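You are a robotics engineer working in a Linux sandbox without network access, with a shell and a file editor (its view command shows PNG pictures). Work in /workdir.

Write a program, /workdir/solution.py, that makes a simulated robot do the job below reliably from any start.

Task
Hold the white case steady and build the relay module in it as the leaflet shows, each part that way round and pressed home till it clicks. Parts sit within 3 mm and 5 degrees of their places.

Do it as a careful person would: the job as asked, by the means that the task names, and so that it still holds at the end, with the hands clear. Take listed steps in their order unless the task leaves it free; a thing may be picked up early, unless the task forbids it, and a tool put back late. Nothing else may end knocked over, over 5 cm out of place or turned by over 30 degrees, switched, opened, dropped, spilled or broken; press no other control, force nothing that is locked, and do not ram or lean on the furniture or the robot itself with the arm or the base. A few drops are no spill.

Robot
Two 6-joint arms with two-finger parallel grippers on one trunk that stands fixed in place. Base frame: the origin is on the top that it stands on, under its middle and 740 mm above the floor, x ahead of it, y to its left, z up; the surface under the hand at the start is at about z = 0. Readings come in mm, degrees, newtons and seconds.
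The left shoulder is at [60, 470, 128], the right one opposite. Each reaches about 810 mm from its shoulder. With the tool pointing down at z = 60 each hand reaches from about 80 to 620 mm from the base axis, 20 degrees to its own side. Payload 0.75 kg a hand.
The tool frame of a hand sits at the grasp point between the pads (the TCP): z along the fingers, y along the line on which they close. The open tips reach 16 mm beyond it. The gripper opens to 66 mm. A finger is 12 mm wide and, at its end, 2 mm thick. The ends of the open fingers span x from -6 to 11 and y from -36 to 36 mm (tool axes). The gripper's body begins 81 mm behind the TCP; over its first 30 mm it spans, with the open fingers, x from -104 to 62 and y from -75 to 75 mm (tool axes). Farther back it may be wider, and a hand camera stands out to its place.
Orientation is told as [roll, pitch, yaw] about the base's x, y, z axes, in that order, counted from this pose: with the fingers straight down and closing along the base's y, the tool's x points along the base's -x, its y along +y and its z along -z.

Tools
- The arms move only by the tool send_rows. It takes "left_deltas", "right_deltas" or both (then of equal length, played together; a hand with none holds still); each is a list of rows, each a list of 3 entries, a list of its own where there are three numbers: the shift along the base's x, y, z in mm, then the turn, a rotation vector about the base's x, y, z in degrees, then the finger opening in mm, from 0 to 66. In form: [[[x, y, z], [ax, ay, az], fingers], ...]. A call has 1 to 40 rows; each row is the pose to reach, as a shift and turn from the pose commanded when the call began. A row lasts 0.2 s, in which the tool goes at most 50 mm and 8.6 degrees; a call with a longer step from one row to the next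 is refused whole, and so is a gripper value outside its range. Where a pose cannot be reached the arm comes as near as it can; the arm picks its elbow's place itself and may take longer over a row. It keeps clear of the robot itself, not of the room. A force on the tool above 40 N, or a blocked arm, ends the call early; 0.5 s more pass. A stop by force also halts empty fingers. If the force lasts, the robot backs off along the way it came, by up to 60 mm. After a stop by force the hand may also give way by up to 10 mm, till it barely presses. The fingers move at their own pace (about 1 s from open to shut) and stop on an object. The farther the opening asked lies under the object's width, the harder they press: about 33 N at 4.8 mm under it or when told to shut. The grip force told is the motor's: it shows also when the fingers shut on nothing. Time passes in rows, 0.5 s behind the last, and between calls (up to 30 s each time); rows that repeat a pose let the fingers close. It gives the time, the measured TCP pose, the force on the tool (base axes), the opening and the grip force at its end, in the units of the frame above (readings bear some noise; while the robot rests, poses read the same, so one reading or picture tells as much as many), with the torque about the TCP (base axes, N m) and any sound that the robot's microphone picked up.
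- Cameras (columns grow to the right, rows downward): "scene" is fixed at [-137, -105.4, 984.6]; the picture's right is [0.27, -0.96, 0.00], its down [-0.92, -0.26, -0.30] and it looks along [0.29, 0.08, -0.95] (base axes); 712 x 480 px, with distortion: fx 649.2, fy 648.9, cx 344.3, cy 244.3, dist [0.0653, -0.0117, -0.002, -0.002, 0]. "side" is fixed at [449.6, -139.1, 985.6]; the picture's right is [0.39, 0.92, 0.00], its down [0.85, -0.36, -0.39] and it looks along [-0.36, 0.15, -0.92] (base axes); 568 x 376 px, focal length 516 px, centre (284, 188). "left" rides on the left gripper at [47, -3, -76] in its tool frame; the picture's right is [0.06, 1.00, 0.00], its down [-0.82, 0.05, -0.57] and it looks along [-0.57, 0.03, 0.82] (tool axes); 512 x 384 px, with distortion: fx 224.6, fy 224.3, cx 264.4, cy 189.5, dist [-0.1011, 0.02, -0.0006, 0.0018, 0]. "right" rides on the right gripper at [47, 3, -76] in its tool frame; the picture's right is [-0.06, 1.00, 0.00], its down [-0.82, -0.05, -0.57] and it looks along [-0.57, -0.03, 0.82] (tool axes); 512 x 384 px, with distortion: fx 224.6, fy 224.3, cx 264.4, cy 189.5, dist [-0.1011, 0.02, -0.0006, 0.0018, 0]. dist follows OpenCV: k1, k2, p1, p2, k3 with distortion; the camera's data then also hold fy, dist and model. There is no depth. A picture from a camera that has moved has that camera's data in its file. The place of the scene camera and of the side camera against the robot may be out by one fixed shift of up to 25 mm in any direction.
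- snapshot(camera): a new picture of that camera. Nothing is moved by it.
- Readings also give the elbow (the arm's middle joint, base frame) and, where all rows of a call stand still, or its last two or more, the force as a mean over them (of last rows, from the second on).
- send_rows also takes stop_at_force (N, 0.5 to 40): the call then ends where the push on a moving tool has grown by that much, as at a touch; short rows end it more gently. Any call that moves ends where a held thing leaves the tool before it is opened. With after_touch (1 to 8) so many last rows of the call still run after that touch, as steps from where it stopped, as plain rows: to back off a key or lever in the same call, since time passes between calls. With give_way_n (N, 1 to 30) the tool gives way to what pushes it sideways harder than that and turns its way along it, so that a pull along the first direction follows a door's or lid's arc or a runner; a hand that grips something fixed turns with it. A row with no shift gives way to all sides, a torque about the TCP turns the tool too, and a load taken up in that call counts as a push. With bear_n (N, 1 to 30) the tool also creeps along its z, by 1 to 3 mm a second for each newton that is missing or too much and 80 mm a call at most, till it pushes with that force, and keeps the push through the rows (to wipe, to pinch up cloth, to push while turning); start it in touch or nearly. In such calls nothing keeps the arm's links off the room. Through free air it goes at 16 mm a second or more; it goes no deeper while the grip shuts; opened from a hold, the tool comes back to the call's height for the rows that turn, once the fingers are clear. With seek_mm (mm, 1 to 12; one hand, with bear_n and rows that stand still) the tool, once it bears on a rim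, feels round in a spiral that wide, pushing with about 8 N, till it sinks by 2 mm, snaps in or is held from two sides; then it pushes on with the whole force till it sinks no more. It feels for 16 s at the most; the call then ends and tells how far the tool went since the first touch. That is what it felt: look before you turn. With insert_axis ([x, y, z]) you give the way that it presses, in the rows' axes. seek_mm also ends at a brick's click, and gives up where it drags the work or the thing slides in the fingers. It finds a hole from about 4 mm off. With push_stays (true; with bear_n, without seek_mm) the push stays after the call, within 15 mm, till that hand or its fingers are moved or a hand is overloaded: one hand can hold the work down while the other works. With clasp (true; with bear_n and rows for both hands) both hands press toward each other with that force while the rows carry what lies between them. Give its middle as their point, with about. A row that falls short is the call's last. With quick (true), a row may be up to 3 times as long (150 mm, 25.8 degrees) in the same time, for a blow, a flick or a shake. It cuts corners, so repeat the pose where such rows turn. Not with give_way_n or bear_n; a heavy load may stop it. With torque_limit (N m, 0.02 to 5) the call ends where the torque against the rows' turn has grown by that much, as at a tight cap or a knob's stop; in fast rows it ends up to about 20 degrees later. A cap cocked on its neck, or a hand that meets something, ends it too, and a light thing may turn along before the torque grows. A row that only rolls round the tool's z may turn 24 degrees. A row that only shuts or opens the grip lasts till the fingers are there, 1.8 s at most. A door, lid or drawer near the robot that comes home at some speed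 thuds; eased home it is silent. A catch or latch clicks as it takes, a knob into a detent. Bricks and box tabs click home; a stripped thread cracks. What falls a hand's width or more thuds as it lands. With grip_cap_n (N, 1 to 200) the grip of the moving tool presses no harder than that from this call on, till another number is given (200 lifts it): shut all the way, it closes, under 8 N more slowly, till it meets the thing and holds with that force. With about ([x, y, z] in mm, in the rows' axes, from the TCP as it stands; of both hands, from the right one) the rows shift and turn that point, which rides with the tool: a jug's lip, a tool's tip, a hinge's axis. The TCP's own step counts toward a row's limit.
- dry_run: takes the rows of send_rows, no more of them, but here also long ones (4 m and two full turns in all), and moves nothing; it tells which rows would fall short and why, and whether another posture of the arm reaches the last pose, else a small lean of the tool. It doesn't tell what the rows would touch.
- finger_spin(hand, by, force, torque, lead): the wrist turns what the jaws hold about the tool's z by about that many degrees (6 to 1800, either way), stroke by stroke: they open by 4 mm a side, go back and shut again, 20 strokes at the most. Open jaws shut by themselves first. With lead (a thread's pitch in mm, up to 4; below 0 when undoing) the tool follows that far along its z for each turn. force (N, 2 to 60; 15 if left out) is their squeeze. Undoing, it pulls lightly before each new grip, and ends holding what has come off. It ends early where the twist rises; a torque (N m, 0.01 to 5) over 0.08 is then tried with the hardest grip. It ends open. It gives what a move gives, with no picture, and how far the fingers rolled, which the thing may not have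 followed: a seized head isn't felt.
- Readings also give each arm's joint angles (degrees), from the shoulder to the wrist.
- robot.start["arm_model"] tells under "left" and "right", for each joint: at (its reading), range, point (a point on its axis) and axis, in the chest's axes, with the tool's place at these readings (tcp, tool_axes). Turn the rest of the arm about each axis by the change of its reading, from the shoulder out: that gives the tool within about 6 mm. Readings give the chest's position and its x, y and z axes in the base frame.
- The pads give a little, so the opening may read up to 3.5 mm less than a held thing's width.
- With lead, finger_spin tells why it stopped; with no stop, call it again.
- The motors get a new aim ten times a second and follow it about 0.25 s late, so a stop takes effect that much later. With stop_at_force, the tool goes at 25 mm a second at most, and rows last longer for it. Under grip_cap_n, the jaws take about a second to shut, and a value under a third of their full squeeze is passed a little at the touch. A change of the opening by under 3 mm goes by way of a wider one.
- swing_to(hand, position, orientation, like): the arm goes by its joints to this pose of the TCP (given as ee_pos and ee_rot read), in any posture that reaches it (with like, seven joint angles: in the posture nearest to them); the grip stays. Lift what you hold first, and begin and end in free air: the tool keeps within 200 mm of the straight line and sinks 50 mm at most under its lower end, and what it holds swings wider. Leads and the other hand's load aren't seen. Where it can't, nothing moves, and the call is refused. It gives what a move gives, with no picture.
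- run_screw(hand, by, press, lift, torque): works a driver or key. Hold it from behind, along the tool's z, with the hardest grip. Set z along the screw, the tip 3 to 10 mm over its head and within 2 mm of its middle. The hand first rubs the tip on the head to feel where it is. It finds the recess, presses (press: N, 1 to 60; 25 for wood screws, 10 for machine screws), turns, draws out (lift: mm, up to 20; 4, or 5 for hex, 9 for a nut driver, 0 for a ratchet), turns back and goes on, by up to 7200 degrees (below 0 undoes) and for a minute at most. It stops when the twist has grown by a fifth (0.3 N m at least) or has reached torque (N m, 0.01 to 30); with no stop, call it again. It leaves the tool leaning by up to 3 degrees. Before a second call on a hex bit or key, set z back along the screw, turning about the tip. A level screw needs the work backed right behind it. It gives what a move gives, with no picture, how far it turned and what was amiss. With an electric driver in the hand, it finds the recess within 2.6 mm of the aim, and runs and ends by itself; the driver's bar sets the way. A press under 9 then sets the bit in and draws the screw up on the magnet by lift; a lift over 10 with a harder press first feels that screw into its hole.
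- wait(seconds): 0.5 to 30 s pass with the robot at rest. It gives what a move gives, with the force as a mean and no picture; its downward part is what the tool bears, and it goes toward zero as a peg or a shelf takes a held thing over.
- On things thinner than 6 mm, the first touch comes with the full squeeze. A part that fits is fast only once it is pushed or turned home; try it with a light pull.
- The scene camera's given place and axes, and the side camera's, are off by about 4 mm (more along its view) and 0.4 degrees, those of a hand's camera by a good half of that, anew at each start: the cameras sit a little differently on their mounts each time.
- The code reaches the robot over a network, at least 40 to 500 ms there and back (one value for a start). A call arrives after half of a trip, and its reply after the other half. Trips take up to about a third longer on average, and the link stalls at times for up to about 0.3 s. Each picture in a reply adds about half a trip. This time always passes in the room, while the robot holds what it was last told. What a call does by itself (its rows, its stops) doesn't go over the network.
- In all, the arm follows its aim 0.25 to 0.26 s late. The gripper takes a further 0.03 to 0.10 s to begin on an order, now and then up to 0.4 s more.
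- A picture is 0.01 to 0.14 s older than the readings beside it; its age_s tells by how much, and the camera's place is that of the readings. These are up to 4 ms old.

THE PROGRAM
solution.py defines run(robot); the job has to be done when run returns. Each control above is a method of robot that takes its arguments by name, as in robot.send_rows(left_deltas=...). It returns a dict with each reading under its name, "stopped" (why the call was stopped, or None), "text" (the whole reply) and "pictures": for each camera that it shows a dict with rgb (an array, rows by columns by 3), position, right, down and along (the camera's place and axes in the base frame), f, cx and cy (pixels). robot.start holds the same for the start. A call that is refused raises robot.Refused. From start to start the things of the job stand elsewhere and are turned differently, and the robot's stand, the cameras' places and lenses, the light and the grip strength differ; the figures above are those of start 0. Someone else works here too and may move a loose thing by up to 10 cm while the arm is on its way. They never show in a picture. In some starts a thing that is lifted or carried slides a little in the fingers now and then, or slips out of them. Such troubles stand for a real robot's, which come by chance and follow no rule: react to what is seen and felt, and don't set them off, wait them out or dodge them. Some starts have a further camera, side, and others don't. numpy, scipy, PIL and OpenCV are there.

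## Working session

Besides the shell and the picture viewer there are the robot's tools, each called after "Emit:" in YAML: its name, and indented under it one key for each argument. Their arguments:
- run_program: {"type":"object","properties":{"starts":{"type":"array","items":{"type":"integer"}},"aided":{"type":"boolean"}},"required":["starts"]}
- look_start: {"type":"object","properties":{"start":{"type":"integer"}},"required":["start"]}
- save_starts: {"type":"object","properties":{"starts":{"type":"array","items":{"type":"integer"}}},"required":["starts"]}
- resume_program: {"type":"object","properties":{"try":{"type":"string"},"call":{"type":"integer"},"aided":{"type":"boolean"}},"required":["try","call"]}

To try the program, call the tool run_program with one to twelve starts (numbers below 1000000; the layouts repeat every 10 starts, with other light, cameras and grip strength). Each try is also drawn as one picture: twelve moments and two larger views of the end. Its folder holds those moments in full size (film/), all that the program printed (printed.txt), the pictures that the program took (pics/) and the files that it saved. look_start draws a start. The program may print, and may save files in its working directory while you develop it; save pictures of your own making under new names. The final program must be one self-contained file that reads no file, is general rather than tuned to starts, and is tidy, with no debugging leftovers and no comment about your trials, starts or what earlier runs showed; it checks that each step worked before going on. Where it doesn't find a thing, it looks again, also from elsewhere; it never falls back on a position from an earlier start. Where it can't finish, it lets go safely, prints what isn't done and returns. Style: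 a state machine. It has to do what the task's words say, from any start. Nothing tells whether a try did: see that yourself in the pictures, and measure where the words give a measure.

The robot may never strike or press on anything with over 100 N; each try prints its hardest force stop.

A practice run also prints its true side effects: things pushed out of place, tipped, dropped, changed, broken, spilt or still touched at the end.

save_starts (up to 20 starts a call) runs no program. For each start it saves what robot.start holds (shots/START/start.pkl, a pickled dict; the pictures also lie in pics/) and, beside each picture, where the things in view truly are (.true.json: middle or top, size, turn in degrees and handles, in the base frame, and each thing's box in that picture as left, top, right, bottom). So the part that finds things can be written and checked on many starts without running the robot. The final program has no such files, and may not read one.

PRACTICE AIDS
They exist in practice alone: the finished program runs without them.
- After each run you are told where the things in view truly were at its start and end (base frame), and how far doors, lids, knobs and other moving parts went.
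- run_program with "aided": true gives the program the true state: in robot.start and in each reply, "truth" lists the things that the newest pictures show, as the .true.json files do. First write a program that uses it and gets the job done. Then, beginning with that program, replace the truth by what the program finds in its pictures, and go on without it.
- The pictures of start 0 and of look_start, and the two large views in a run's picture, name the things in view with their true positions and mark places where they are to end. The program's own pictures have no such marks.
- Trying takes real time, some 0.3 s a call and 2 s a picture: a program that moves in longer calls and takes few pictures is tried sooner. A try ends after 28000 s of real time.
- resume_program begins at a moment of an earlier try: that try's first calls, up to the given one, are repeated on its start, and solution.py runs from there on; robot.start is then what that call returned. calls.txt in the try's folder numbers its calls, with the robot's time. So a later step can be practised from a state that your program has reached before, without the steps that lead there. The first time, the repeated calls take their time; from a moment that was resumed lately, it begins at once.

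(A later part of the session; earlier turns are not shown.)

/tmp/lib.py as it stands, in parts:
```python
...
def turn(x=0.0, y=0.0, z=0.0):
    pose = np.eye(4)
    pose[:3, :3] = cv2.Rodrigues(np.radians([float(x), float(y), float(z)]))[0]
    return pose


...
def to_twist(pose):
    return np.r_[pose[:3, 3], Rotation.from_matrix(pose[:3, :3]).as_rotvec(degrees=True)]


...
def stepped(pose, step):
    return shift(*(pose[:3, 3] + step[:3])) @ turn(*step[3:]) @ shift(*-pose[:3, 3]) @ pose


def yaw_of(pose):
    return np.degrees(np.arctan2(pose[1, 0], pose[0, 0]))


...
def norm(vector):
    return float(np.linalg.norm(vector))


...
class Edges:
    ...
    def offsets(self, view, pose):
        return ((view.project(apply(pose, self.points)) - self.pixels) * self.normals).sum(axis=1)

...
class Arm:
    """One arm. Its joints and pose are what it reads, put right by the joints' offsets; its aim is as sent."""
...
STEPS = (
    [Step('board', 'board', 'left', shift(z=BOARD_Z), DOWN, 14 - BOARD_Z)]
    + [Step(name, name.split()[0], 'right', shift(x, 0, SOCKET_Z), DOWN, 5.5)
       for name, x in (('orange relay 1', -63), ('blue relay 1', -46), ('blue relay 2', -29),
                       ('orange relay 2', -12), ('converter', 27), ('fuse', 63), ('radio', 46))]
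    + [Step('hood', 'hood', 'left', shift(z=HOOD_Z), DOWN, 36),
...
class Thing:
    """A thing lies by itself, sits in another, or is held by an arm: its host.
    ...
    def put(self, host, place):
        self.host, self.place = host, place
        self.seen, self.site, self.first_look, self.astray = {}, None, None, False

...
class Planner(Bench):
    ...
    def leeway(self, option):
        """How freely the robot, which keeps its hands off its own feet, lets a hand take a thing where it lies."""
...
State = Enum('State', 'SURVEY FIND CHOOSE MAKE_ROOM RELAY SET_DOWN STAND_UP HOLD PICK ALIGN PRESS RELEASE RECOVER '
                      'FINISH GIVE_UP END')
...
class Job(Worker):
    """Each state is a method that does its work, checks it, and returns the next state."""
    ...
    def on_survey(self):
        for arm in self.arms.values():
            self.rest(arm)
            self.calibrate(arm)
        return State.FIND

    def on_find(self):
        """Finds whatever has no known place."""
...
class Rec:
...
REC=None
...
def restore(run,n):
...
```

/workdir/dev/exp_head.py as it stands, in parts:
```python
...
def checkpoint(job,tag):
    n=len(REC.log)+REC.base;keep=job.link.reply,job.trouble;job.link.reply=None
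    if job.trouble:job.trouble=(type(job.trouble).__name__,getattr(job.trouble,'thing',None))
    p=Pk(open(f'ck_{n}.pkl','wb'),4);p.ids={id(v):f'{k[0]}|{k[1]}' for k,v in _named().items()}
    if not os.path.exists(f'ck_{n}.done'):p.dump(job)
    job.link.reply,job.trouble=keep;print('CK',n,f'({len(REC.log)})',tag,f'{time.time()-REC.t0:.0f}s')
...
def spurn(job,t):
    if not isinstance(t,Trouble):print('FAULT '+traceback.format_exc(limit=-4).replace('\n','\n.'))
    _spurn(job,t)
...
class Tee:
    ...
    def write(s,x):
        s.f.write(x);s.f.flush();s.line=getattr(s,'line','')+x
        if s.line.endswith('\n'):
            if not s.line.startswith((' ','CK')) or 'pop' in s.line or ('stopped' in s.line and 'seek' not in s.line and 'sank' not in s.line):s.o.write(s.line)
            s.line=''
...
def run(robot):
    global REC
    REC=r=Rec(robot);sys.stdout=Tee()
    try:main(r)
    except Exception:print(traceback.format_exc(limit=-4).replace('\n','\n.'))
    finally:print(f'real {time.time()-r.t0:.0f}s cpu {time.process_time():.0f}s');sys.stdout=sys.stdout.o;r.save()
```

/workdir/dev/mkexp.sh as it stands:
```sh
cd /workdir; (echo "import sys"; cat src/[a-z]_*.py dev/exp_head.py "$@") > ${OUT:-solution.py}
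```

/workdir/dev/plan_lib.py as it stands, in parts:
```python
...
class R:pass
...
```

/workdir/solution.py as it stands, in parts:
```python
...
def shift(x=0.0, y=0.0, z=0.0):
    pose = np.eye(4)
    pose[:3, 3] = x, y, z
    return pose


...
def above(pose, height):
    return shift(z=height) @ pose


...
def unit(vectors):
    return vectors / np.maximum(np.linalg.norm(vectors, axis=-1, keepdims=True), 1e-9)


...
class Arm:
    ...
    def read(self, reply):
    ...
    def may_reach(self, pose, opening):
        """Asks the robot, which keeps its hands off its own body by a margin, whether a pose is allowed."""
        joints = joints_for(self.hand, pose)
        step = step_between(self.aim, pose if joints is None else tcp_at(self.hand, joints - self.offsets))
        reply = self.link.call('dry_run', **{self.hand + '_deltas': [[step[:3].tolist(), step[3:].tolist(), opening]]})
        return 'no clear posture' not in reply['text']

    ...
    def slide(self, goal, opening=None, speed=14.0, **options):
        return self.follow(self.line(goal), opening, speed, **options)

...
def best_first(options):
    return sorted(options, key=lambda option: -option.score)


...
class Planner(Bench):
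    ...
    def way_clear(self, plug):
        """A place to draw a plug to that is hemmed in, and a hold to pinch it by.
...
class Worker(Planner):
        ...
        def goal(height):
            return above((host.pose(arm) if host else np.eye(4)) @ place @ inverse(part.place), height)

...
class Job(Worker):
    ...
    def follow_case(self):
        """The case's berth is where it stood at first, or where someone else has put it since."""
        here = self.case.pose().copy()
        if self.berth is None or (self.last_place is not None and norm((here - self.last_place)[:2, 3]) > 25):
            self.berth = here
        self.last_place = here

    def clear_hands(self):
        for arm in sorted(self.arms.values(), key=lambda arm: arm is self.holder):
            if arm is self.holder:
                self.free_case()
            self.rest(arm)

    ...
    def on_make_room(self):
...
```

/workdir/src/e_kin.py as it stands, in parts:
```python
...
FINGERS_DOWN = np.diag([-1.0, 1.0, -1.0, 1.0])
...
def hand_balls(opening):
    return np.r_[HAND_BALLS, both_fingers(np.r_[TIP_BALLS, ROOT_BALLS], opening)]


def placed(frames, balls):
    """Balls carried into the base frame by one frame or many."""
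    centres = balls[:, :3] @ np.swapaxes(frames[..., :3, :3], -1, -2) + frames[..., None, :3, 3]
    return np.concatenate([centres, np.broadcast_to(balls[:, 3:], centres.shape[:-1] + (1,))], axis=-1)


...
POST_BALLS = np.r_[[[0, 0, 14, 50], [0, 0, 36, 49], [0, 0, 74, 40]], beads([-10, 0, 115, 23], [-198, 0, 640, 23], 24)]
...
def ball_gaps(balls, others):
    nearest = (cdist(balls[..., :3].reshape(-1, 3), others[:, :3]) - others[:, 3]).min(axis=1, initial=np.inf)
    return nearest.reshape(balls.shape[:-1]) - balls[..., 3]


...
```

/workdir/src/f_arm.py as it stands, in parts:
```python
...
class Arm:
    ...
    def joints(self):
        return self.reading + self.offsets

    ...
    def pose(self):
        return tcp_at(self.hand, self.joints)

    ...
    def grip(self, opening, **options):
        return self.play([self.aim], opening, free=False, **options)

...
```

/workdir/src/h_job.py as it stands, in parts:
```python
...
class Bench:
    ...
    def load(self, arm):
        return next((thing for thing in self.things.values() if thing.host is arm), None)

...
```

View /workdir/runs/062_start147/pics/877_right.png

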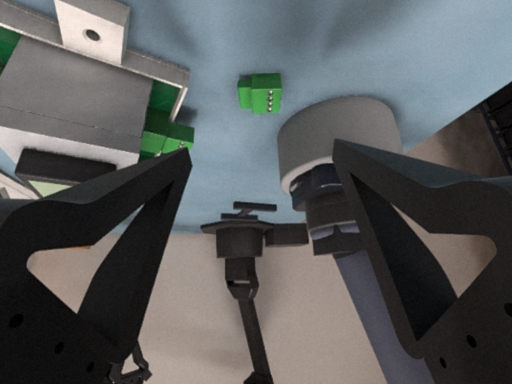

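```bash
cd /workdir; cat dev/exp_head.py | head -80; grep -n "def follow(" -A36 src/f_arm.py; cat > dev/e40.py <<'E'
def desc(G):
    return f"y{yaw_of(G@FINGERS_DOWN):.0f}p{np.degrees(np.arcsin(G[:3,2]@(turn(z=yaw_of(G@FINGERS_DOWN))[:3,0])))*-1:.0f}"
def main(r):
    job=Job(r)
    job.on_survey();job.on_find()
    print('offsets',{h:a.offsets.round(1).tolist() for h,a in job.arms.items()})
    plug=min(job.plugs,key=lambda p:norm(p.pose()[:2,3]));print('plug',to_twist(plug.pose()).round(1))
    others=[p for p in job.plugs if p is not plug]
    for step in STEPS[:13]:
        part=job.things.get(step.name) or others.pop()
        ghost=Thing('ghost '+part.name,'rails');
        part.put(job.case,step.home);job.done[step.name]=part;job.link.clicks+=1;job.pops_before[step.name]=0
    call=job.link.call;last={}
    def spy(control,**a):
        reply=call(control,**a)
        if control=='dry_run':last.setdefault('dry',[]).append(reply['text'][:260].replace('\n',' '))
        elif 'out of reach' in reply['text']:print('  TEXT',len(a.get('right_deltas',a.get('left_deltas'))),reply['text'][:500].replace('\n',' '))
        return reply
    job.link.call=spy
    grasp=job.grasp
    def loud(o):
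        arm=job.arms[o.hand];P=o.thing.pose()@o.grasp;last['dry']=[]
        print('GRASP',o.thing.name,o.hand,f'{o.score:.1f}',desc(P),np.round(o.grip.middle,1),o.grip.opening,'leeway',job.leeway(o),'tcp',P[:3,3].round(1),
              'gap',ball_gaps(placed(P,hand_balls(o.grip.opening)),POST_BALLS[:2]).min().round(1),ball_gaps(placed(P,hand_balls(o.grip.opening)),POST_BALLS).min().round(1))
        for t in last['dry']:print('   dry',t)
        try:grasp(o)
        except Blocked:
            print('  blocked at',arm.pose[:3,3].round(1),'read',arm.read_pose[:3,3].round(1),'joints',arm.joints.round(0));raise
        print('  grasped')
    job.grasp=loud
    job.on_hold=lambda:(print('WOULD HOLD',job.plan.score,to_twist(plug.pose()).round(1)),State.END)[1]
    n=[0];rec=job.on_recover
    def on_recover():
        n[0]+=1;s=rec()
        return State.END if n[0]>=2 else s
    job.on_recover=on_recover
    job.state=State.CHOOSE
    job.run()
E
sh dev/mkexp.sh dev/e40.py
```

```text
import pickle,time,json,glob,traceback,io,os
np.set_printoptions(precision=1,suppress=True,linewidth=200)
class Rec:
    def __init__(s,r):s.r=r;s.start=r.start;s.log=[];s.Refused=r.Refused;s.notes=[];s.base=0;s.t0=time.time()
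    def __getattr__(s,n):
        def f(**k):
            r=getattr(s.r,n)(**k);s.log.append((n,k,{**r,'pictures':{c:{**p,'rgb':cv2.imencode('.png',p['rgb'])[1]} for c,p in r.get('pictures',{}).items()}}))
            if s.said() not in([],['taken']):print('  !',len(s.log),s.said())
            return r
        return f
    def said(s):return [x[:260] for x in s.log[-1][2]['text'].split('\n') if not x.startswith(('left_','right_','t:','chest','left j','right j','stops so','hardest'))]
    def save(s):
        pickle.dump((s.start,s.log),open('log.pkl','wb'));pickle.dump(s.notes,open('notes.pkl','wb'))
def truth_pose(t):return upright(t['centre'][0],t['centre'][1],t['foot_top_z'][0],t['yaw'])
REC=None
def _named():
    N={('shape',k):v for k,v in SHAPES.items()};N.update({('step',s.name):s for s in STEPS});N.update({('grip',k):v for k,v in GRIPS.items()})
    N.update({('state',s.name):s for s in State});N.update({('class',k):v for k,v in globals().items() if isinstance(v,type) and v.__module__==Shape.__module__});N['robot',0]=REC;return N
class Pk(pickle.Pickler):
    def persistent_id(s,o):return s.ids.get(id(o))
class Unpk(pickle.Unpickler):
    def persistent_load(s,p):return GRIPS['plug'] if 'pin' in p else _named()[tuple(p.split('|')) if p[-1]!='0' or p.startswith('step') else (p.split('|')[0],0)]
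def checkpoint(job,tag):
    n=len(REC.log)+REC.base;keep=job.link.reply,job.trouble;job.link.reply=None
    if job.trouble:job.trouble=(type(job.trouble).__name__,getattr(job.trouble,'thing',None))
    p=Pk(open(f'ck_{n}.pkl','wb'),4);p.ids={id(v):f'{k[0]}|{k[1]}' for k,v in _named().items()}
    if not os.path.exists(f'ck_{n}.done'):p.dump(job)
    job.link.reply,job.trouble=keep;print('CK',n,f'({len(REC.log)})',tag,f'{time.time()-REC.t0:.0f}s')
def restore(run,n):
    job=Unpk(open(glob.glob(f'/workdir/runs/{run}*/ck_{n}.pkl')[0],'rb')).load();REC.base=n;job.link.reply=REC.start
    if job.trouble:k,t=job.trouble;job.trouble=globals()[k](t or 'earlier')
    if not isinstance(job.pops_before,dict):job.pops_before={n:0 for n in job.done}
    for k,v in vars(Job(REC)).items():vars(job).setdefault(k,v)
    if isinstance(job.done,list):
        job.done={n:next(t for t in job.things.values() if t.host is job.case and np.allclose(t.place,s.home)) for n,s in zip(job.done,STEPS)};job.step=STEPS[min(len(job.done),13)]
    for t in job.things.values():vars(t).setdefault('astray',False);vars(t).setdefault('guesses',[]);vars(t).setdefault('held_by',GRIPS.get(t.kind));vars(t).setdefault('face',0);vars(t).setdefault('may_topple',t.name in TRAY_PLACES);vars(t).setdefault('floor',12. if t.kind=='board' else 0.)
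    return job
def tilt_of(pose):return np.degrees(np.arccos(np.clip(pose[2, 2], -1, 1)))
_match=Edges.match
def match(e,o,b):
    r=_match(e,o,b);e.weight=r[1];Fit.last=e;return r
Edges.match=match
_measure=Bench.measure
def measure(job,view,thing,level,guess=None):
    g=thing.pose(view.eye.arm) if guess is None else guess
    f=_measure(job,view,thing,level,guess);e=f.edges=Fit.last if f.count else None
    if VERBOSE>(guess is not None):print('   see',len(REC.log),thing.name,f'sup {f.support:.2f} n {f.count}',to_twist(inverse(g@shift(*thing.shape.middle))@f.seen@shift(*thing.shape.middle)).round(1),f'tilt {tilt_of(f.seen):.1f} z {f.seen[2,3]:.1f}')
    call=max([i for i,x in enumerate(REC.log) if x[0]=='snapshot' and x[1]['camera']==view.eye.source],default=-1)
    if e is not None:REC.notes.append(dict(call=call,name=thing.name,kind=thing.kind,pose=f.pose,guess=inverse(view.pose)@g,held=isinstance(thing.host,Arm),cam=view.given,mount=view.eye.arm and view.eye.arm.mount,given_mount=view.eye.arm and view.eye.arm.given_mount,support=f.support,a=view.project(apply(f.pose,e.points-e.halves*.5)).astype('f2'),b=view.project(apply(f.pose,e.points+e.halves*.5)).astype('f2'),w=e.weight.astype('f2')))
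    return f
Bench.measure=measure
_rate=Bench.rate
def rate(job,view,thing,guess):
    f=_rate(job,view,thing,guess)
    if VERBOSE:print(f'   rate {len(REC.log)} {view.eye.source} {thing.name} q {f.quality:.2f} sup {f.support:.2f} at',f.seen[:3,3].round(0),f'{yaw_of(f.seen):.0f} tilt {tilt_of(f.seen):.1f}')
    return f
Bench.rate=rate
_offset=Worker.offset
def offset(job,step,part):
    o=_offset(job,step,part)
    if VERBOSE:a=part.host;print(f'  offset {len(REC.log)} {o[0]:.1f}',o[1],o[2],'F',a.force,'case',job.case.pose(a)[:3,3],f'{yaw_of(job.case.pose(a)):.1f}',job.holder.force if job.hold else '')
    return o
Worker.offset=offset
def desc(G):
    return f"y{yaw_of(G@FINGERS_DOWN):.0f}p{np.degrees(np.arcsin(G[:3,2]@(turn(z=yaw_of(G@FINGERS_DOWN))[:3,0])))*-1:.0f}" if G is not None else '-'
def _wrap(name):
    f=getattr(Job,name)
    def g(job):
        if name!='on_survey':checkpoint(job,name[3:].upper()+' '+(job.step.name if job.step else ''))
        if STOP(job):return State.END
        out=f(job)
        if name=='on_choose' and job.plan.take:P=job.plan;print(f'  plan {P.score:.0f} take {P.take.score:.0f} {P.take.thing.name} {desc(P.take.grasp)} hold {P.hold.score:.0f} {desc(P.hold.grasp)} x {P.hold.grip.middle}')
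        if name in('on_find','on_finish','on_make_room'):report(job)
        return out
    setattr(Job,name,g)
for _n in [n for n in vars(Job) if n.startswith('on_')]:_wrap(_n)
_spurn=Job.spurn
def spurn(job,t):
    if not isinstance(t,Trouble):print('FAULT '+traceback.format_exc(limit=-4).replace('\n','\n.'))
    _spurn(job,t)
183:    def follow(self, path, opening=None, speed=30.0, **options):
184-        """Runs along closely spaced postures, easing in and out."""
185-        heading = np.gradient(path, axis=0)
186-        pulls = np.clip(heading / (0.05 * np.abs(heading).max() + 1e-9), -1, 1)
187-        aims = tcp_at(self.hand, path - self.offsets + self.droop + self.band() * pulls)
188-        ending = np.trunc(pulls[-8:].mean(axis=0) * 1.1)
189-        steps = [step_between(a, b) for a, b in zip([self.aim, *aims], aims)]
190-        cost = np.cumsum([max(norm(s[:3]) / speed, norm(s[3:]) / 6.0, 1e-6) for s in steps])
191-        rows, done = [], 0.0
192-        while done < cost[-1] - 1e-6:
193-            done = min(done + min(1.0, 0.4 + 0.6 * done, 0.2 + 0.5 * (cost[-1] - done)), cost[-1])
194-            k = min(np.searchsorted(cost, done), len(aims) - 1)
195-            before = cost[k - 1] if k else 0.0
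196-            rows.append(stepped(aims[k - 1] if k else self.aim, steps[k] * (done - before) / (cost[k] - before)))
197-        while len(rows) > 40:
198-            self.check(self.play(rows[:40], opening, free=False))
199-            rows = rows[40:]
200-        return self.check(self.play(rows, opening, heading=ending, **options))
201-
202-    def slide(self, goal, opening=None, speed=14.0, **options):
203-        return self.follow(self.line(goal), opening, speed, **options)
204-
205-    def rise(self, height):
206-        """Goes straight up, as far as the arm reaches."""
207-        for share in (1, 0.7, 0.4) if height > 5 else ():
208-            goal = shift(z=share * height) @ self.pose
209-            if reachable(self.hand, goal, self.joints) is not None:
210-                return self.slide(goal)
211-
212-
213-class Link:
214-    """The robot's controls, keeping both arms' readings up to date."""
215-
216-    def __init__(self, robot):
217-        self.robot, self.reply = robot, robot.start
218-        self.arms = {hand: Arm(hand, self) for hand in HANDS}
219-        self.fixed_cameras = [camera for camera in ('scene', 'side') if camera in robot.start['pictures']]
```

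Emit:
run_program:
  starts: [147]
  aided: true

```text
start 147: the program ran to its end; ended at 66 s after 22 calls; force stops 0; side effects: none; picture: runs/063_start147/film.png
truly, at the start (base frame, mm): white module case middle [186.0, 52.0, 7.0], turned -104.0 degrees; green relay board middle [55.0, 269.0, 28.0], turned -105.0 degrees; orange relay middle [228.0, -158.0, 21.0], turned -93.0 degrees; blue relay middle [223.0, -254.0, 21.0], turned -93.0 degrees; blue relay middle [225.0, -206.0, 21.0], turned -93.0 degrees; orange relay middle [220.0, -302.0, 21.0], turned -93.0 degrees; silver converter module middle [166.0, -195.0, 20.0], turned -93.0 degrees; red radio module middle [168.0, -151.0, 22.0], turned -93.0 degrees; yellow fuse middle [164.0, -233.0, 19.0], turned -93.0 degrees; grey module hood middle [215.0, 304.0, 24.0], turned -112.0 degrees; black display middle [161.0, -293.0, 15.0], turned -93.0 degrees; green terminal plug middle [73.0, -49.0, 7.0], turned -82.0 degrees; green terminal plug middle [55.0, -133.0, 7.0], turned -63.0 degrees; green terminal plug middle [72.0, -283.0, 7.0], turned 78.0 degrees; green terminal plug middle [69.0, -201.0, 7.0], turned 122.0 degrees; leaflet middle [431.0, 11.0, 133.0], turned -105.0 degrees
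truly, at the end (base frame, mm): white module case middle [186.0, 52.0, 7.0], turned -104.0 degrees; green relay board middle [55.0, 269.0, 28.0], turned -105.0 degrees; orange relay middle [228.0, -158.0, 21.0], turned -93.0 degrees; blue relay middle [223.0, -254.0, 21.0], turned -93.0 degrees; blue relay middle [225.0, -206.0, 21.0], turned -93.0 degrees; orange relay middle [220.0, -302.0, 21.0], turned -93.0 degrees; silver converter module middle [166.0, -195.0, 20.0], turned -93.0 degrees; red radio module middle [168.0, -151.0, 22.0], turned -93.0 degrees; yellow fuse middle [164.0, -233.0, 19.0], turned -93.0 degrees; grey module hood middle [215.0, 304.0, 24.0], turned -112.0 degrees; black display middle [161.0, -293.0, 15.0], turned -93.0 degrees; green terminal plug middle [73.0, -49.0, 7.0], turned -82.0 degrees; green terminal plug middle [55.0, -133.0, 7.0], turned -63.0 degrees; green terminal plug middle [72.0, -283.0, 7.0], turned 78.0 degrees; green terminal plug middle [69.0, -201.0, 7.0], turned 122.0 degrees; parts holder middle [196.0, -228.0, 6.0], turned -93.0 degrees
                             ~~~~~~^^^^^
.AttributeError: Can't get local object 'main.<locals>.spy'
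.
RECOVER: Can't get local object 'main.<locals>.spy'
FAULT Traceback (most recent call last):
.  File "solution.py", line 2487, in run
.    self.state = getattr(self, 'on_' + self.state.name.lower())()
.                 ~~~~~~~~~~~~~~~~~~~~~~~~~~~~~~~~~~~~~~~~~~~~~~^^
.  File "solution.py", line 2893, in on_recover
.    n[0]+=1;s=rec()
.              ~~~^^
.  File "solution.py", line 2820, in g
.    if name!='on_survey':checkpoint(job,name[3:].upper()+' '+(job.step.name if job.step else ''))
.                         ~~~~~~~~~~^^^^^^^^^^^^^^^^^^^^^^^^^^^^^^^^^^^^^^^^^^^^^^^^^^^^^^^^^^^^^^
.  File "solution.py", line 2778, in checkpoint
.    if not os.path.exists(f'ck_{n}.done'):p.dump(job)
.                                          ~~~~~~^^^^^
.AttributeError: Can't get local object 'main.<locals>.spy'
.
RECOVER: Can't get local object 'main.<locals>.spy'
FAULT Traceback (most recent call last):
.  File "solution.py", line 2487, in run
.    self.state = getattr(self, 'on_' + self.state.name.lower())()
.                 ~~~~~~~~~~~~~~~~~~~~~~~~~~~~~~~~~~~~~~~~~~~~~~^^
.  File "solution.py", line 2893, in on_recover
.    n[0]+=1;s=rec()
.              ~~~^^
.  File "solution.py", line 2820, in g
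.    if name!='on_survey':checkpoint(job,name[3:].upper()+' '+(job.step.name if job.step else ''))
.                         ~~~~~~~~~~^^^^^^^^^^^^^^^^^^^^^^^^^^^^^^^^^^^^^^^^^^^^^^^^^^^^^^^^^^^^^^
.  File "solution.py", line 2778, in checkpoint
.    if not os.path.exists(f'ck_{n}.done'):p.dump(job)
.                                          ~~~~~~^^^^^
.AttributeError: Can't get local object 'main.<locals>.spy'
.
GIVE_UP: Can't get local object 'main.<locals>.spy'
FAULT Traceback (most recent call last):
.  File "solution.py", line 2487, in run
.    self.state = getattr(self, 'on_' + self.state.name.lower())()
.                 ~~~~~~~~~~~~~~~~~~~~~~~~~~~~~~~~~~~~~~~~~~~~~~^^
.  File "solution.py", line 2820, in g
.    if name!='on_survey':checkpoint(job,name[3:].upper()+' '+(job.step.name if job.step else ''))
.                         ~~~~~~~~~~^^^^^^^^^^^^^^^^^^^^^^^^^^^^^^^^^^^^^^^^^^^^^^^^^^^^^^^^^^^^^^
.  File "solution.py", line 2778, in checkpoint
.    if not os.path.exists(f'ck_{n}.done'):p.dump(job)
.                                          ~~~~~~^^^^^
.AttributeError: Can't get local object 'main.<locals>.spy'
.
Not done: back left plug
real 96s cpu 37s
```

```bash
cd /workdir; head -12 runs/063_start147/printed.txt | cut -c1-250; sed -i 's/^def main(r):/def main(r):\n    globals()["checkpoint"]=lambda *a:None/' dev/e40.py; sh dev/mkexp.sh dev/e40.py
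```

```text
offsets {'left': [0.1, 0.0, 0.3, -1.7, 1.4, -0.7], 'right': [-0.3, -0.1, 0.3, 0.5, 1.8, 1.8]}
plug [ 66.7 -47.4   0.    0.    0.  -84.2]
CHOOSE: Can't get local object 'main.<locals>.spy'
FAULT Traceback (most recent call last):
.  File "solution.py", line 2487, in run
.    self.state = getattr(self, 'on_' + self.state.name.lower())()
.                 ~~~~~~~~~~~~~~~~~~~~~~~~~~~~~~~~~~~~~~~~~~~~~~^^
.  File "solution.py", line 2820, in g
.    if name!='on_survey':checkpoint(job,name[3:].upper()+' '+(job.step.name if job.step else ''))
.                         ~~~~~~~~~~^^^^^^^^^^^^^^^^^^^^^^^^^^^^^^^^^^^^^^^^^^^^^^^^^^^^^^^^^^^^^^
.  File "solution.py", line 2778, in checkpoint
.    if not os.path.exists(f'ck_{n}.done'):p.dump(job)
```

Emit:
run_program:
  starts: [147]
  aided: true

```text
start 147: the program ran to its end; ended at 184 s after 81 calls; force stops 0; side effects: none; picture: runs/064_start147/film.png
truly, at the start (base frame, mm): white module case middle [186.0, 52.0, 7.0], turned -104.0 degrees; green relay board middle [55.0, 269.0, 28.0], turned -105.0 degrees; orange relay middle [228.0, -158.0, 21.0], turned -93.0 degrees; blue relay middle [223.0, -254.0, 21.0], turned -93.0 degrees; blue relay middle [225.0, -206.0, 21.0], turned -93.0 degrees; orange relay middle [220.0, -302.0, 21.0], turned -93.0 degrees; silver converter module middle [166.0, -195.0, 20.0], turned -93.0 degrees; red radio module middle [168.0, -151.0, 22.0], turned -93.0 degrees; yellow fuse middle [164.0, -233.0, 19.0], turned -93.0 degrees; grey module hood middle [215.0, 304.0, 24.0], turned -112.0 degrees; black display middle [161.0, -293.0, 15.0], turned -93.0 degrees; green terminal plug middle [73.0, -49.0, 7.0], turned -82.0 degrees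; green terminal plug middle [55.0, -133.0, 7.0], turned -63.0 degrees; green terminal plug middle [72.0, -283.0, 7.0], turned 78.0 degrees; green terminal plug middle [69.0, -201.0, 7.0], turned 122.0 degrees; leaflet middle [431.0, 11.0, 133.0], turned -105.0 degrees
truly, at the end (base frame, mm): white module case middle [186.0, 52.0, 7.0], turned -104.0 degrees; green relay board middle [55.0, 269.0, 28.0], turned -105.0 degrees; orange relay middle [228.0, -158.0, 21.0], turned -93.0 degrees; blue relay middle [223.0, -254.0, 21.0], turned -93.0 degrees; blue relay middle [225.0, -206.0, 21.0], turned -93.0 degrees; orange relay middle [220.0, -302.0, 21.0], turned -93.0 degrees; silver converter module middle [166.0, -195.0, 20.0], turned -93.0 degrees; red radio module middle [168.0, -151.0, 22.0], turned -93.0 degrees; yellow fuse middle [164.0, -233.0, 19.0], turned -93.0 degrees; grey module hood middle [215.0, 304.0, 24.0], turned -112.0 degrees; black display middle [161.0, -293.0, 15.0], turned -93.0 degrees; green terminal plug middle [73.0, -49.0, 7.0], turned -82.0 degrees; green terminal plug middle [55.0, -133.0, 7.0], turned -63.0 degrees; green terminal plug middle [72.0, -283.0, 7.0], turned 78.0 degrees; green terminal plug middle [69.0, -201.0, 7.0], turned 122.0 degrees; parts holder middle [196.0, -228.0, 6.0], turned -93.0 degrees
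offsets {'left': [0.1, 0.0, 0.4, -1.7, 1.4, -0.6], 'right': [-0.4, -0.0, 0.3, 0.5, 1.9, 1.4]}
plug [ 66.  -46.7   0.    0.    0.  -82.1]
GRASP case left 8.9 y-104p-22 [-89.3   0. ] 44 leeway 1.0 tcp [201.2 140.9  22. ] gap 168.1 165.7
MAKE_ROOM: the case is not where it was
FIND: the case is nowhere to be seen
Not done: back left plug
real 204s cpu 54s
```

```bash
cd /workdir; cp old/final_15.py solution.py; cut -c1-520 runs/064_start147/printed.txt | head -70
```

```text
offsets {'left': [0.1, 0.0, 0.4, -1.7, 1.4, -0.6], 'right': [-0.4, -0.0, 0.3, 0.5, 1.9, 1.4]}
plug [ 66.  -46.7   0.    0.    0.  -82.1]
GRASP case left 8.9 y-104p-22 [-89.3   0. ] 44 leeway 1.0 tcp [201.2 140.9  22. ] gap 168.1 165.7
MAKE_ROOM: the case is not where it was
FIND: the case is nowhere to be seen
Not done: back left plug
real 204s cpu 54s
```

```bash
cd /workdir; python - <<'E'
s=open('dev/e40.py').read()
i=s.index("    job.on_hold=")
s=s[:i]+'''    job.step=STEPS[13];job.follow_case()
    allowed=job.allowed
    def loud_allowed(options):
        raw={id(o):o.score for o in options};out=allowed(options)
        print('ALLOWED',len(options),len(out))
        for o in best_first(options)[:14]:
            P=o.thing.pose()@o.grasp;B=placed(P,hand_balls(o.grip.opening))
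            print('    ',o.hand,desc(P),np.round(o.grip.middle,1),o.grip.opening,f'raw {raw[id(o)]:.1f} now {o.score:.1f}','gap',ball_gaps(B,POST_BALLS[:2]).min().round(1),ball_gaps(B,POST_BALLS).min().round(1))
        return out
    job.allowed=loud_allowed
    for k in range(2):
        job.target=job.way_clear(plug);job.state=State.MAKE_ROOM
        if not job.target:print('none');break
        try:job.on_make_room();print('drawn',to_twist(plug.pose()).round(1));break
        except Trouble as t:
            print('TROUBLE',t);job.spurn(t);job.trouble=t;job.tries+=1;job.on_recover();job.clear_hands()
'''
s=s.replace('''    globals()["checkpoint"]=lambda *a:None\n''','').replace("    call=job.link.call;","    checkpoint(job,'X');globals()['checkpoint']=lambda *a:None\n    call=job.link.call;")
s=s.replace("        try:grasp(o)\n","""        slide=arm.slide
        def probe(goal,*a,**k):
            if a==(o.grip.opening,):
                print('  at view',arm.pose[:3,3].round(1),'plug now',to_twist(o.thing.pose(arm)).round(1),'planned',to_twist(o.thing.pose()).round(1),'goal',goal[:3,3].round(1))
                for rise in (19,10,0):
                  for m in (-4,0,4,8):
                    last['dry']=[];Q=o.thing.pose(arm)@o.grasp;out=unit(Q[:3,3]*[1,1,0]);arm.may_reach(above(shift(*m*out)@Q,rise),o.grip.opening);print('   probe',rise,m,last['dry'][0][:150])
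            return slide(goal,*a,**k)
        arm.slide=probe
        try:grasp(o)
""").replace("        except Blocked:\n","        except Blocked:\n            arm.slide=slide\n").replace("        print('  grasped')","        arm.slide=slide;print('  grasped')")
open('dev/e40.py','w').write(s)
E
sh dev/mkexp.sh dev/e40.py; python -c "import ast;ast.parse(open('solution.py').read())"; tail -25 dev/exp_head.py | cut -c1-200
```

```text
def from_truth(job,T):
    n=0
    for t in T:
        k=t['name'].split()[-1]
        if k in('case','board','hood','leaflet'):job.things[k].place=truth_pose(t)
        if k=='display':job.tray.place=truth_pose(t)@shift(-67,30,-5)
        if k=='plug':job.plugs[n].place=truth_pose(t);n+=1
    job.things['rails'].place=job.things['board'].place@shift(z=-12)
def report(job):
    print(' chart',job.chart.errors[:12],job.chart.errors[24:],[(t.name,*[round(float(x)) for x in(*t.place[:2,3],yaw_of(t.place))]) for t in job.known() if t.host is None and t.kind!='rails'])
class Tee:
    def __init__(s):s.f=open('trace.txt','w');s.o=sys.stdout
    def write(s,x):
        s.f.write(x);s.f.flush();s.line=getattr(s,'line','')+x
        if s.line.endswith('\n'):
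            if not s.line.startswith((' ','CK')) or 'pop' in s.line or ('stopped' in s.line and 'seek' not in s.line and 'sank' not in s.line):s.o.write(s.line)
            s.line=''
    def flush(s):pass
def main(r):Job(r).run()
def run(robot):
    global REC
    REC=r=Rec(robot);sys.stdout=Tee()
    try:main(r)
    except Exception:print(traceback.format_exc(limit=-4).replace('\n','\n.'))
    finally:print(f'real {time.time()-r.t0:.0f}s cpu {time.process_time():.0f}s');sys.stdout=sys.stdout.o;r.save()
```

Emit:
run_program:
  starts: [147]
  aided: true

```text
start 147: the program ran to its end; ended at 120 s after 89 calls; force stops 0; side effects: none; picture: runs/065_start147/film.png
truly, at the start (base frame, mm): white module case middle [186.0, 52.0, 7.0], turned -104.0 degrees; green relay board middle [55.0, 269.0, 28.0], turned -105.0 degrees; orange relay middle [228.0, -158.0, 21.0], turned -93.0 degrees; blue relay middle [223.0, -254.0, 21.0], turned -93.0 degrees; blue relay middle [225.0, -206.0, 21.0], turned -93.0 degrees; orange relay middle [220.0, -302.0, 21.0], turned -93.0 degrees; silver converter module middle [166.0, -195.0, 20.0], turned -93.0 degrees; red radio module middle [168.0, -151.0, 22.0], turned -93.0 degrees; yellow fuse middle [164.0, -233.0, 19.0], turned -93.0 degrees; grey module hood middle [215.0, 304.0, 24.0], turned -112.0 degrees; black display middle [161.0, -293.0, 15.0], turned -93.0 degrees; green terminal plug middle [73.0, -49.0, 7.0], turned -82.0 degrees; green terminal plug middle [55.0, -133.0, 7.0], turned -63.0 degrees; green terminal plug middle [72.0, -283.0, 7.0], turned 78.0 degrees; green terminal plug middle [69.0, -201.0, 7.0], turned 122.0 degrees; leaflet middle [431.0, 11.0, 133.0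], turned -105.0 degrees
truly, at the end (base frame, mm): white module case middle [186.0, 52.0, 7.0], turned -104.0 degrees; green relay board middle [55.0, 269.0, 28.0], turned -105.0 degrees; orange relay middle [228.0, -158.0, 21.0], turned -93.0 degrees; blue relay middle [223.0, -254.0, 21.0], turned -93.0 degrees; blue relay middle [225.0, -206.0, 21.0], turned -93.0 degrees; orange relay middle [220.0, -302.0, 21.0], turned -93.0 degrees; silver converter module middle [166.0, -195.0, 20.0], turned -93.0 degrees; red radio module middle [168.0, -151.0, 22.0], turned -93.0 degrees; yellow fuse middle [164.0, -233.0, 19.0], turned -93.0 degrees; grey module hood middle [215.0, 304.0, 24.0], turned -112.0 degrees; black display middle [161.0, -293.0, 15.0], turned -93.0 degrees; green terminal plug middle [127.0, -81.0, 7.0], turned -83.0 degrees; green terminal plug middle [55.0, -133.0, 7.0], turned -63.0 degrees; green terminal plug middle [72.0, -283.0, 7.0], turned 78.0 degrees; green terminal plug middle [69.0, -201.0, 7.0], turned 122.0 degrees; parts holder middle [196.0, -228.0, 6.0], turned -93.0 degrees
offsets {'left': [0.2, 0.1, 0.3, -1.7, 1.5, -0.7], 'right': [0.1, 0.0, 0.2, 0.3, 1.9, 1.5]}
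plug [ 64.8 -46.    0.    0.    0.  -83. ]
ALLOWED 15 12
GRASP plug 3 right 13.2 y-35p32 [2.  2.2] 46 leeway 1.0 tcp [ 73.6 -52.3  16. ] gap 29.3 29.3
drawn [119.  -82.6   0.    0.    0.  -82.6]
real 132s cpu 40s
```

```bash
cd /workdir; cp old/final_15.py solution.py; cut -c1-420 runs/065_start147/printed.txt | head -90
```

```text
offsets {'left': [0.2, 0.1, 0.3, -1.7, 1.5, -0.7], 'right': [0.1, 0.0, 0.2, 0.3, 1.9, 1.5]}
plug [ 64.8 -46.    0.    0.    0.  -83. ]
ALLOWED 15 12
GRASP plug 3 right 13.2 y-35p32 [2.  2.2] 46 leeway 1.0 tcp [ 73.6 -52.3  16. ] gap 29.3 29.3
drawn [119.  -82.6   0.    0.    0.  -82.6]
real 132s cpu 40s
```

```bash
cd /workdir; grep -A60 "^ALLOWED" runs/065_start147/trace.txt | cut -c1-200 | grep -v "   see" | head -48; python - <<'E'
import json,glob,numpy as np
np.set_printoptions(precision=2,suppress=True,linewidth=200)
import os
fs=sorted(glob.glob('/workdir/runs/062_start147/pics/*.json'),key=lambda f:int(os.path.basename(f).split('_')[0]))
for f in fs[-16:]:
    d=json.load(open(f));print(os.path.basename(f),np.array(d['position']),np.array(d['along']),np.array(d['right']))
E
grep -n "snapshot" runs/062_start147/calls.txt | tail -22 | tr '\n' ';'
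```

```text
ALLOWED 15 12
     right y-35p32 [2.  2.2] 46 raw 13.2 now 13.2 gap 29.3 29.3
     right y145p-36 [2.  2.2] 46 raw 12.2 now 12.2 gap 29.6 29.6
     right y-35p24 [2.  2.2] 46 raw 11.4 now 11.4 gap 29.7 29.7
     right y145p-24 [2.  2.2] 46 raw 10.8 now 10.8 gap 30.2 21.6
     right y145p-36 [4.  4.4] 46 raw 9.9 now 9.9 gap 32.5 32.5
     right y-35p24 [4.  4.4] 46 raw 8.9 now 8.9 gap 32.5 32.5
     right y-35p32 [4.  4.4] 46 raw 8.7 now 8.7 gap 32.2 32.2
     right y145p-24 [4.  4.4] 46 raw 7.6 now 7.6 gap 33.1 24.4
     right y145p-36 [6.1 6.7] 46 raw 2.9 now 2.9 gap 35.4 35.4
     right y-35p24 [6.1 6.7] 46 raw 2.9 now 2.9 gap 35.4 35.4
     right y145p-24 [6.1 6.7] 46 raw 2.5 now 2.5 gap 35.9 27.1
     right y-35p32 [6.1 6.7] 46 raw 2.5 now 2.5 gap 35.0 35.0
     right y97p-24 [0 0] 38 raw 16.0 now 0.0 gap 8.7 8.7
     right y-83p24 [0 0] 38 raw 9.5 now 0.0 gap 10.4 10.4
  ! 60 ['every row is in reach']
  ! 61 ['every row is in reach']
GRASP plug 3 right 13.2 y-35p32 [2.  2.2] 46 leeway 1.0 tcp [ 73.6 -52.3  16. ] gap 29.3 29.3
   dry every row is in reach
   dry every row is in reach
   rate 63 right plug 3 q 0.86 sup 0.93 at [ 65. -50.   2.] -82 tilt 0.7
   rate 63 right plug 3 q 0.31 sup 0.45 at [ 66. -48. -15.] 9 tilt 1.6
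   rate 63 right plug 3 q 0.51 sup 0.58 at [ 66. -51.   5.] 99 tilt 2.8
   rate 63 right plug 3 q 0.30 sup 0.42 at [ 66. -48. -17.] -173 tilt 0.8
  at view [ 93.4 -65.2  72.4] plug now [ 65.1 -50.3   1.4  -0.2   0.8 -82.5] planned [ 64.7 -49.1   0.    0.    0.  -82.8] goal [ 74.2 -56.6  35.7]
  ! 64 ['every row is in reach']
   probe 19 -4 every row is in reach
  ! 65 ['every row is in reach']
   probe 19 0 every row is in reach
  ! 66 ['every row is in reach']
   probe 19 4 every row is in reach
  ! 67 ['every row is in reach']
   probe 19 8 every row is in reach
  ! 68 ['every row is in reach']
   probe 10 -4 every row is in reach
  ! 69 ['every row is in reach']
   probe 10 0 every row is in reach
  ! 70 ['every row is in reach']
   probe 10 4 every row is in reach
  ! 71 ['every row is in reach']
   probe 10 8 every row is in reach
  ! 72 ['every row is in reach']
   probe 0 -4 every row is in reach
  ! 73 ['every row is in reach']
   probe 0 0 every row is in reach
  ! 74 ['every row is in reach']
   probe 0 4 every row is in reach
  ! 75 ['every row is in reach']
1095_right.json [170.7 -52.1 246.6] [ 0.11  0.45 -0.89] [-0.98  0.2  -0.02]
1097_right.json [  40.7 -172.9  220.5] [ 0.13  0.73 -0.67] [-0.98  0.18  0.01]
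1099_right.json [185.9 -88.4 220. ] [-0.64  0.29 -0.71] [-0.37 -0.93 -0.05]
1117_left.json [ 64.  -55.8 172.4] [ 0.29  0.03 -0.96] [-0.17  0.99 -0.02]
1160_scene.json [-339.4 -310.1  731.8] [ 0.54  0.4  -0.74] [ 0.6 -0.8  0. ]
1161_side.json [ 67.5  51.1 987.8] [ 0.07  0.01 -1.  ] [ 0.08 -1.    0.  ]
1163_right.json [169.6 -50.9 245.7] [ 0.11  0.45 -0.89] [-0.98  0.2  -0.02]
1165_right.json [  42.  -171.9  220.2] [ 0.14  0.73 -0.67] [-0.98  0.19  0.  ]
1234_scene.json [-339.4 -310.1  731.8] [ 0.54  0.4  -0.74] [ 0.6 -0.8  0. ]
1235_side.json [ 67.5  51.1 987.8] [ 0.07  0.01 -1.  ] [ 0.08 -1.    0.  ]
1237_right.json [171.2 -51.8 245.8] [ 0.11  0.44 -0.89] [-0.98  0.2  -0.02]
1239_right.json [  39.3 -170.7  219.9] [ 0.13  0.73 -0.67] [-0.98  0.19  0.01]
1241_right.json [187.7 -89.  220.6] [-0.64  0.29 -0.71] [-0.37 -0.93 -0.04]
1261_left.json [276.3 190.5  95.5] [-0.32 -0.93 -0.16] [ 0.95 -0.32 -0.03]
1263_left.json [261.9 161.7  58.4] [-0.32 -0.93 -0.15] [ 0.95 -0.32 -0.04]
1277_left.json [232.8 217.4  88.1] [-0.19 -0.97 -0.17] [ 0.98 -0.19 -0.03]
889:889 1137.0 s snapshot;924:924 1160.8 s snapshot;958:958 1183.7 s snapshot;992:992 1206.7 s snapshot;1036:1036 1235.7 s snapshot;1037:1037 1236.0 s snapshot;1039:1039 1241.8 s snapshot;1041:1041 1257.4 s snapshot;1043:1043 1262.7 s snapshot;1061:1061 1278.2 s snapshot;1103:1103 1306.8 s snapshot;1104:1104 1307.1 s snapshot;1106:1106 1314.1 s snapshot;1108:1108 1329.3 s snapshot;1177:1177 1359.0 s snapshot;1178:1178 1359.3 s snapshot;1180:1180 1366.2 s snapshot;1182:1182 1382.5 s snapshot;1184:1184 1387.9 s snapshot;1204:1204 1406.9 s snapshot;1206:1206 1410.0 s snapshot;1220:1220 1430.2 s snapshot;
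```

```bash
cd /workdir; OUT=/tmp/lib.py sh dev/mkexp.sh; ls runs/065_start147/*.pkl; cd dev; cat > t147.py <<'E'
exec(open('plan_lib.py').read())
import os
for f in sorted(glob.glob('/workdir/runs/062_start147/pics/*_right.json'),key=lambda f:int(os.path.basename(f).split('_')[0]))[-18:-7]:
    d=json.load(open(f));print(os.path.basename(f),np.array(d['position']),(np.array(d['along'])*100).round(),(np.array(d['right'])*100).round())
def may(arm,pose,op):
    B=placed(pose,hand_balls(op));return ball_gaps(B,POST_BALLS[:2]).min()>LIM
Arm.may_reach=may
r=R();r.start=pickle.load(open('/workdir/shots/7/start.pkl','rb'));r.Refused=Exception;REC=Rec(r)
n=[int(f.split('_')[-1][:-4]) for f in glob.glob('/workdir/runs/065_start147/ck_*.pkl')]
job=restore('065',max(n));plug=min(job.plugs,key=lambda p:norm(p.pose()[:2,3]))
print(to_twist(job.case.place),to_twist(plug.place))
allowed=job.allowed
def loud(options):
    raw={id(o):o.score for o in options};out=allowed(options)
    if options:print('  ALLOWED',[(o.hand[0],desc(o.thing.pose()@o.grasp),o.grip.opening,round(raw[id(o)],1),round(o.score,1)) for o in best_first(options)[:5]])
    return out
job.allowed=loud
c0,p0=job.case.place.copy(),plug.place.copy()
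for LIM in (8,):
  for dc in ((0,0,0),(-3,-9,-2),(-6,-14,-2),(-10,-20,-2)):
    for dp in ((0,0),(3,-3),(6,0)):
        job.case.place=stepped(c0,np.r_[dc[0],dc[1],0,0,0,dc[2]]);plug.place=shift(*dp,0)@p0
        t=time.time();w=job.way_clear(plug);print(dc,dp,w and (to_twist(w[0])[:2],desc(plug.pose()@w[1].grasp),w[1].grip.opening,round(w[1].score,1)),f'{time.time()-t:.1f}s')
E
python t147.py 2>&1 | cut -c1-240
```

```text
runs/065_start147/ck_24.pkl
runs/065_start147/ck_6.pkl
runs/065_start147/log.pkl
runs/065_start147/notes.pkl
788_right.json [   4.  -149.2  144.5] [ 51.  28. -81.] [-44.  90.   4.]
790_right.json [138.4  40.4 209.6] [ 55. -20. -81.] [41. 91.  6.]
802_right.json [  89.1 -204.2   73. ] [42. 91.  1.] [-91.  42.   1.]
804_right.json [ 104.6 -170.1   45.2] [42. 91.  3.] [-91.  42.   1.]
877_right.json [  88.8 -154.1  109.6] [-16.  94. -30.] [-98. -17.  -1.]
911_right.json [  87.7 -155.   110.8] [-14.  94. -30.] [-99. -15.  -0.]
944_right.json [  84.8 -156.4  109.9] [-13.  94. -30.] [-99. -14.  -0.]
979_right.json [  85.2 -156.6  110.3] [-14.  94. -30.] [-99. -15.  -0.]
1014_right.json [  85.8 -155.4  110. ] [-13.  94. -30.] [-99. -14.  -1.]
1048_right.json [  86.  -156.6  110.1] [-14.  94. -30.] [-99. -15.  -1.]
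1095_right.json [170.7 -52.1 246.6] [ 11.  45. -89.] [-98.  20.  -2.]
[ 178.8   53.1    0.    -0.    -0.  -104.1] [ 64.8 -46.    0.    0.    0.  -83. ]
  ALLOWED [('r', 'y-35p32', 46, np.float64(13.2), np.float64(13.2)), ('r', 'y145p-36', 46, np.float64(12.2), np.float64(12.2)), ('r', 'y-35p24', 46, np.float64(11.4), np.float64(11.4)), ('r', 'y145p-24', 46, np.float64(10.8), np.float64(10.
(0, 0, 0) (0, 0) (array([117.8, -83.6]), 'y-35p32', 46, np.float64(13.2)) 0.1s
  ALLOWED [('r', 'y144p-36', 46, np.float64(14.1), np.float64(14.1)), ('r', 'y144p-24', 46, np.float64(13.8), np.float64(13.8)), ('r', 'y-36p24', 46, np.float64(13.7), np.float64(13.7)), ('r', 'y-36p32', 46, np.float64(13.2), np.float64(13.
(0, 0, 0) (3, -3) (array([120.4, -87.1]), 'y144p-36', 46, np.float64(14.1)) 0.1s
  ALLOWED [('r', 'y97p-24', 38, np.float64(16.0), np.float64(8.0)), ('r', 'y-83p24', 38, np.float64(13.2), np.float64(6.6)), ('r', 'y-83p32', 38, np.float64(7.6), np.float64(3.8)), ('r', 'y147p-36', 46, np.float64(3.1), np.float64(3.1)), ('
(0, 0, 0) (6, 0) (array([125.3, -81.4]), 'y97p-24', 38, np.float64(8.0)) 0.1s
  ALLOWED [('r', 'y97p-24', 38, np.float64(16.0), np.float64(3.2)), ('r', 'y-83p24', 38, np.float64(9.5), np.float64(1.9)), ('r', 'y-83p32', 38, np.float64(3.9), np.float64(0.8))]
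(-3, -9, -2) (0, 0) (array([  81.2, -108.9]), 'y97p-24', 38, np.float64(3.2)) 0.1s
  ALLOWED [('r', 'y97p-24', 38, np.float64(16.0), np.float64(8.0)), ('r', 'y-83p24', 38, np.float64(11.6), np.float64(5.8)), ('r', 'y-83p32', 38, np.float64(6.7), np.float64(3.4)), ('r', 'y144p-36', 46, np.float64(0.1), np.float64(0.1)), ('
(-3, -9, -2) (3, -3) (array([120.4, -87.1]), 'y97p-24', 38, np.float64(8.0)) 0.1s
  ALLOWED [('r', 'y97p-24', 38, np.float64(16.0), np.float64(8.0)), ('r', 'y-83p24', 38, np.float64(13.2), np.float64(6.6)), ('r', 'y-83p32', 38, np.float64(6.2), np.float64(3.1)), ('r', 'y97p-36', 38, np.float64(0.1), np.float64(0.1))]
(-3, -9, -2) (6, 0) (array([  89.8, -108.1]), 'y97p-24', 38, np.float64(8.0)) 0.1s
  ALLOWED [('r', 'y97p-24', 38, np.float64(16.0), np.float64(3.2)), ('r', 'y-83p24', 38, np.float64(9.5), np.float64(1.9)), ('r', 'y-83p32', 38, np.float64(3.9), np.float64(0.8))]
(-6, -14, -2) (0, 0) (array([  81.2, -108.9]), 'y97p-24', 38, np.float64(3.2)) 0.1s
  ALLOWED [('r', 'y97p-24', 38, np.float64(16.0), np.float64(8.0)), ('r', 'y-83p24', 38, np.float64(11.6), np.float64(5.8)), ('r', 'y-83p32', 38, np.float64(4.4), np.float64(2.2))]
(-6, -14, -2) (3, -3) (array([  83.6, -112. ]), 'y97p-24', 38, np.float64(8.0)) 0.1s
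  ALLOWED [('r', 'y97p-24', 38, np.float64(16.0), np.float64(8.0)), ('r', 'y-83p24', 38, np.float64(13.2), np.float64(6.6)), ('r', 'y-83p32', 38, np.float64(6.2), np.float64(3.1)), ('r', 'y97p-36', 38, np.float64(0.1), np.float64(0.1))]
(-6, -14, -2) (6, 0) (array([  89.8, -108.1]), 'y97p-24', 38, np.float64(8.0)) 0.1s
  ALLOWED [('r', 'y97p-24', 38, np.float64(16.0), np.float64(3.2)), ('r', 'y-83p24', 38, np.float64(9.5), np.float64(1.9)), ('r', 'y-83p32', 38, np.float64(3.9), np.float64(0.8))]
(-10, -20, -2) (0, 0) (array([  81.2, -108.9]), 'y97p-24', 38, np.float64(3.2)) 0.1s
  ALLOWED [('r', 'y97p-24', 38, np.float64(16.0), np.float64(8.0)), ('r', 'y-83p24', 38, np.float64(11.6), np.float64(5.8)), ('r', 'y-83p32', 38, np.float64(4.4), np.float64(2.2))]
(-10, -20, -2) (3, -3) (array([  83.6, -112. ]), 'y97p-24', 38, np.float64(8.0)) 0.1s
  ALLOWED [('r', 'y97p-24', 38, np.float64(16.0), np.float64(8.0)), ('r', 'y-83p24', 38, np.float64(13.2), np.float64(6.6)), ('r', 'y-83p32', 38, np.float64(6.2), np.float64(3.1)), ('r', 'y97p-36', 38, np.float64(0.1), np.float64(0.1))]
(-10, -20, -2) (6, 0) (array([  89.8, -108.1]), 'y97p-24', 38, np.float64(8.0)) 0.1s
```

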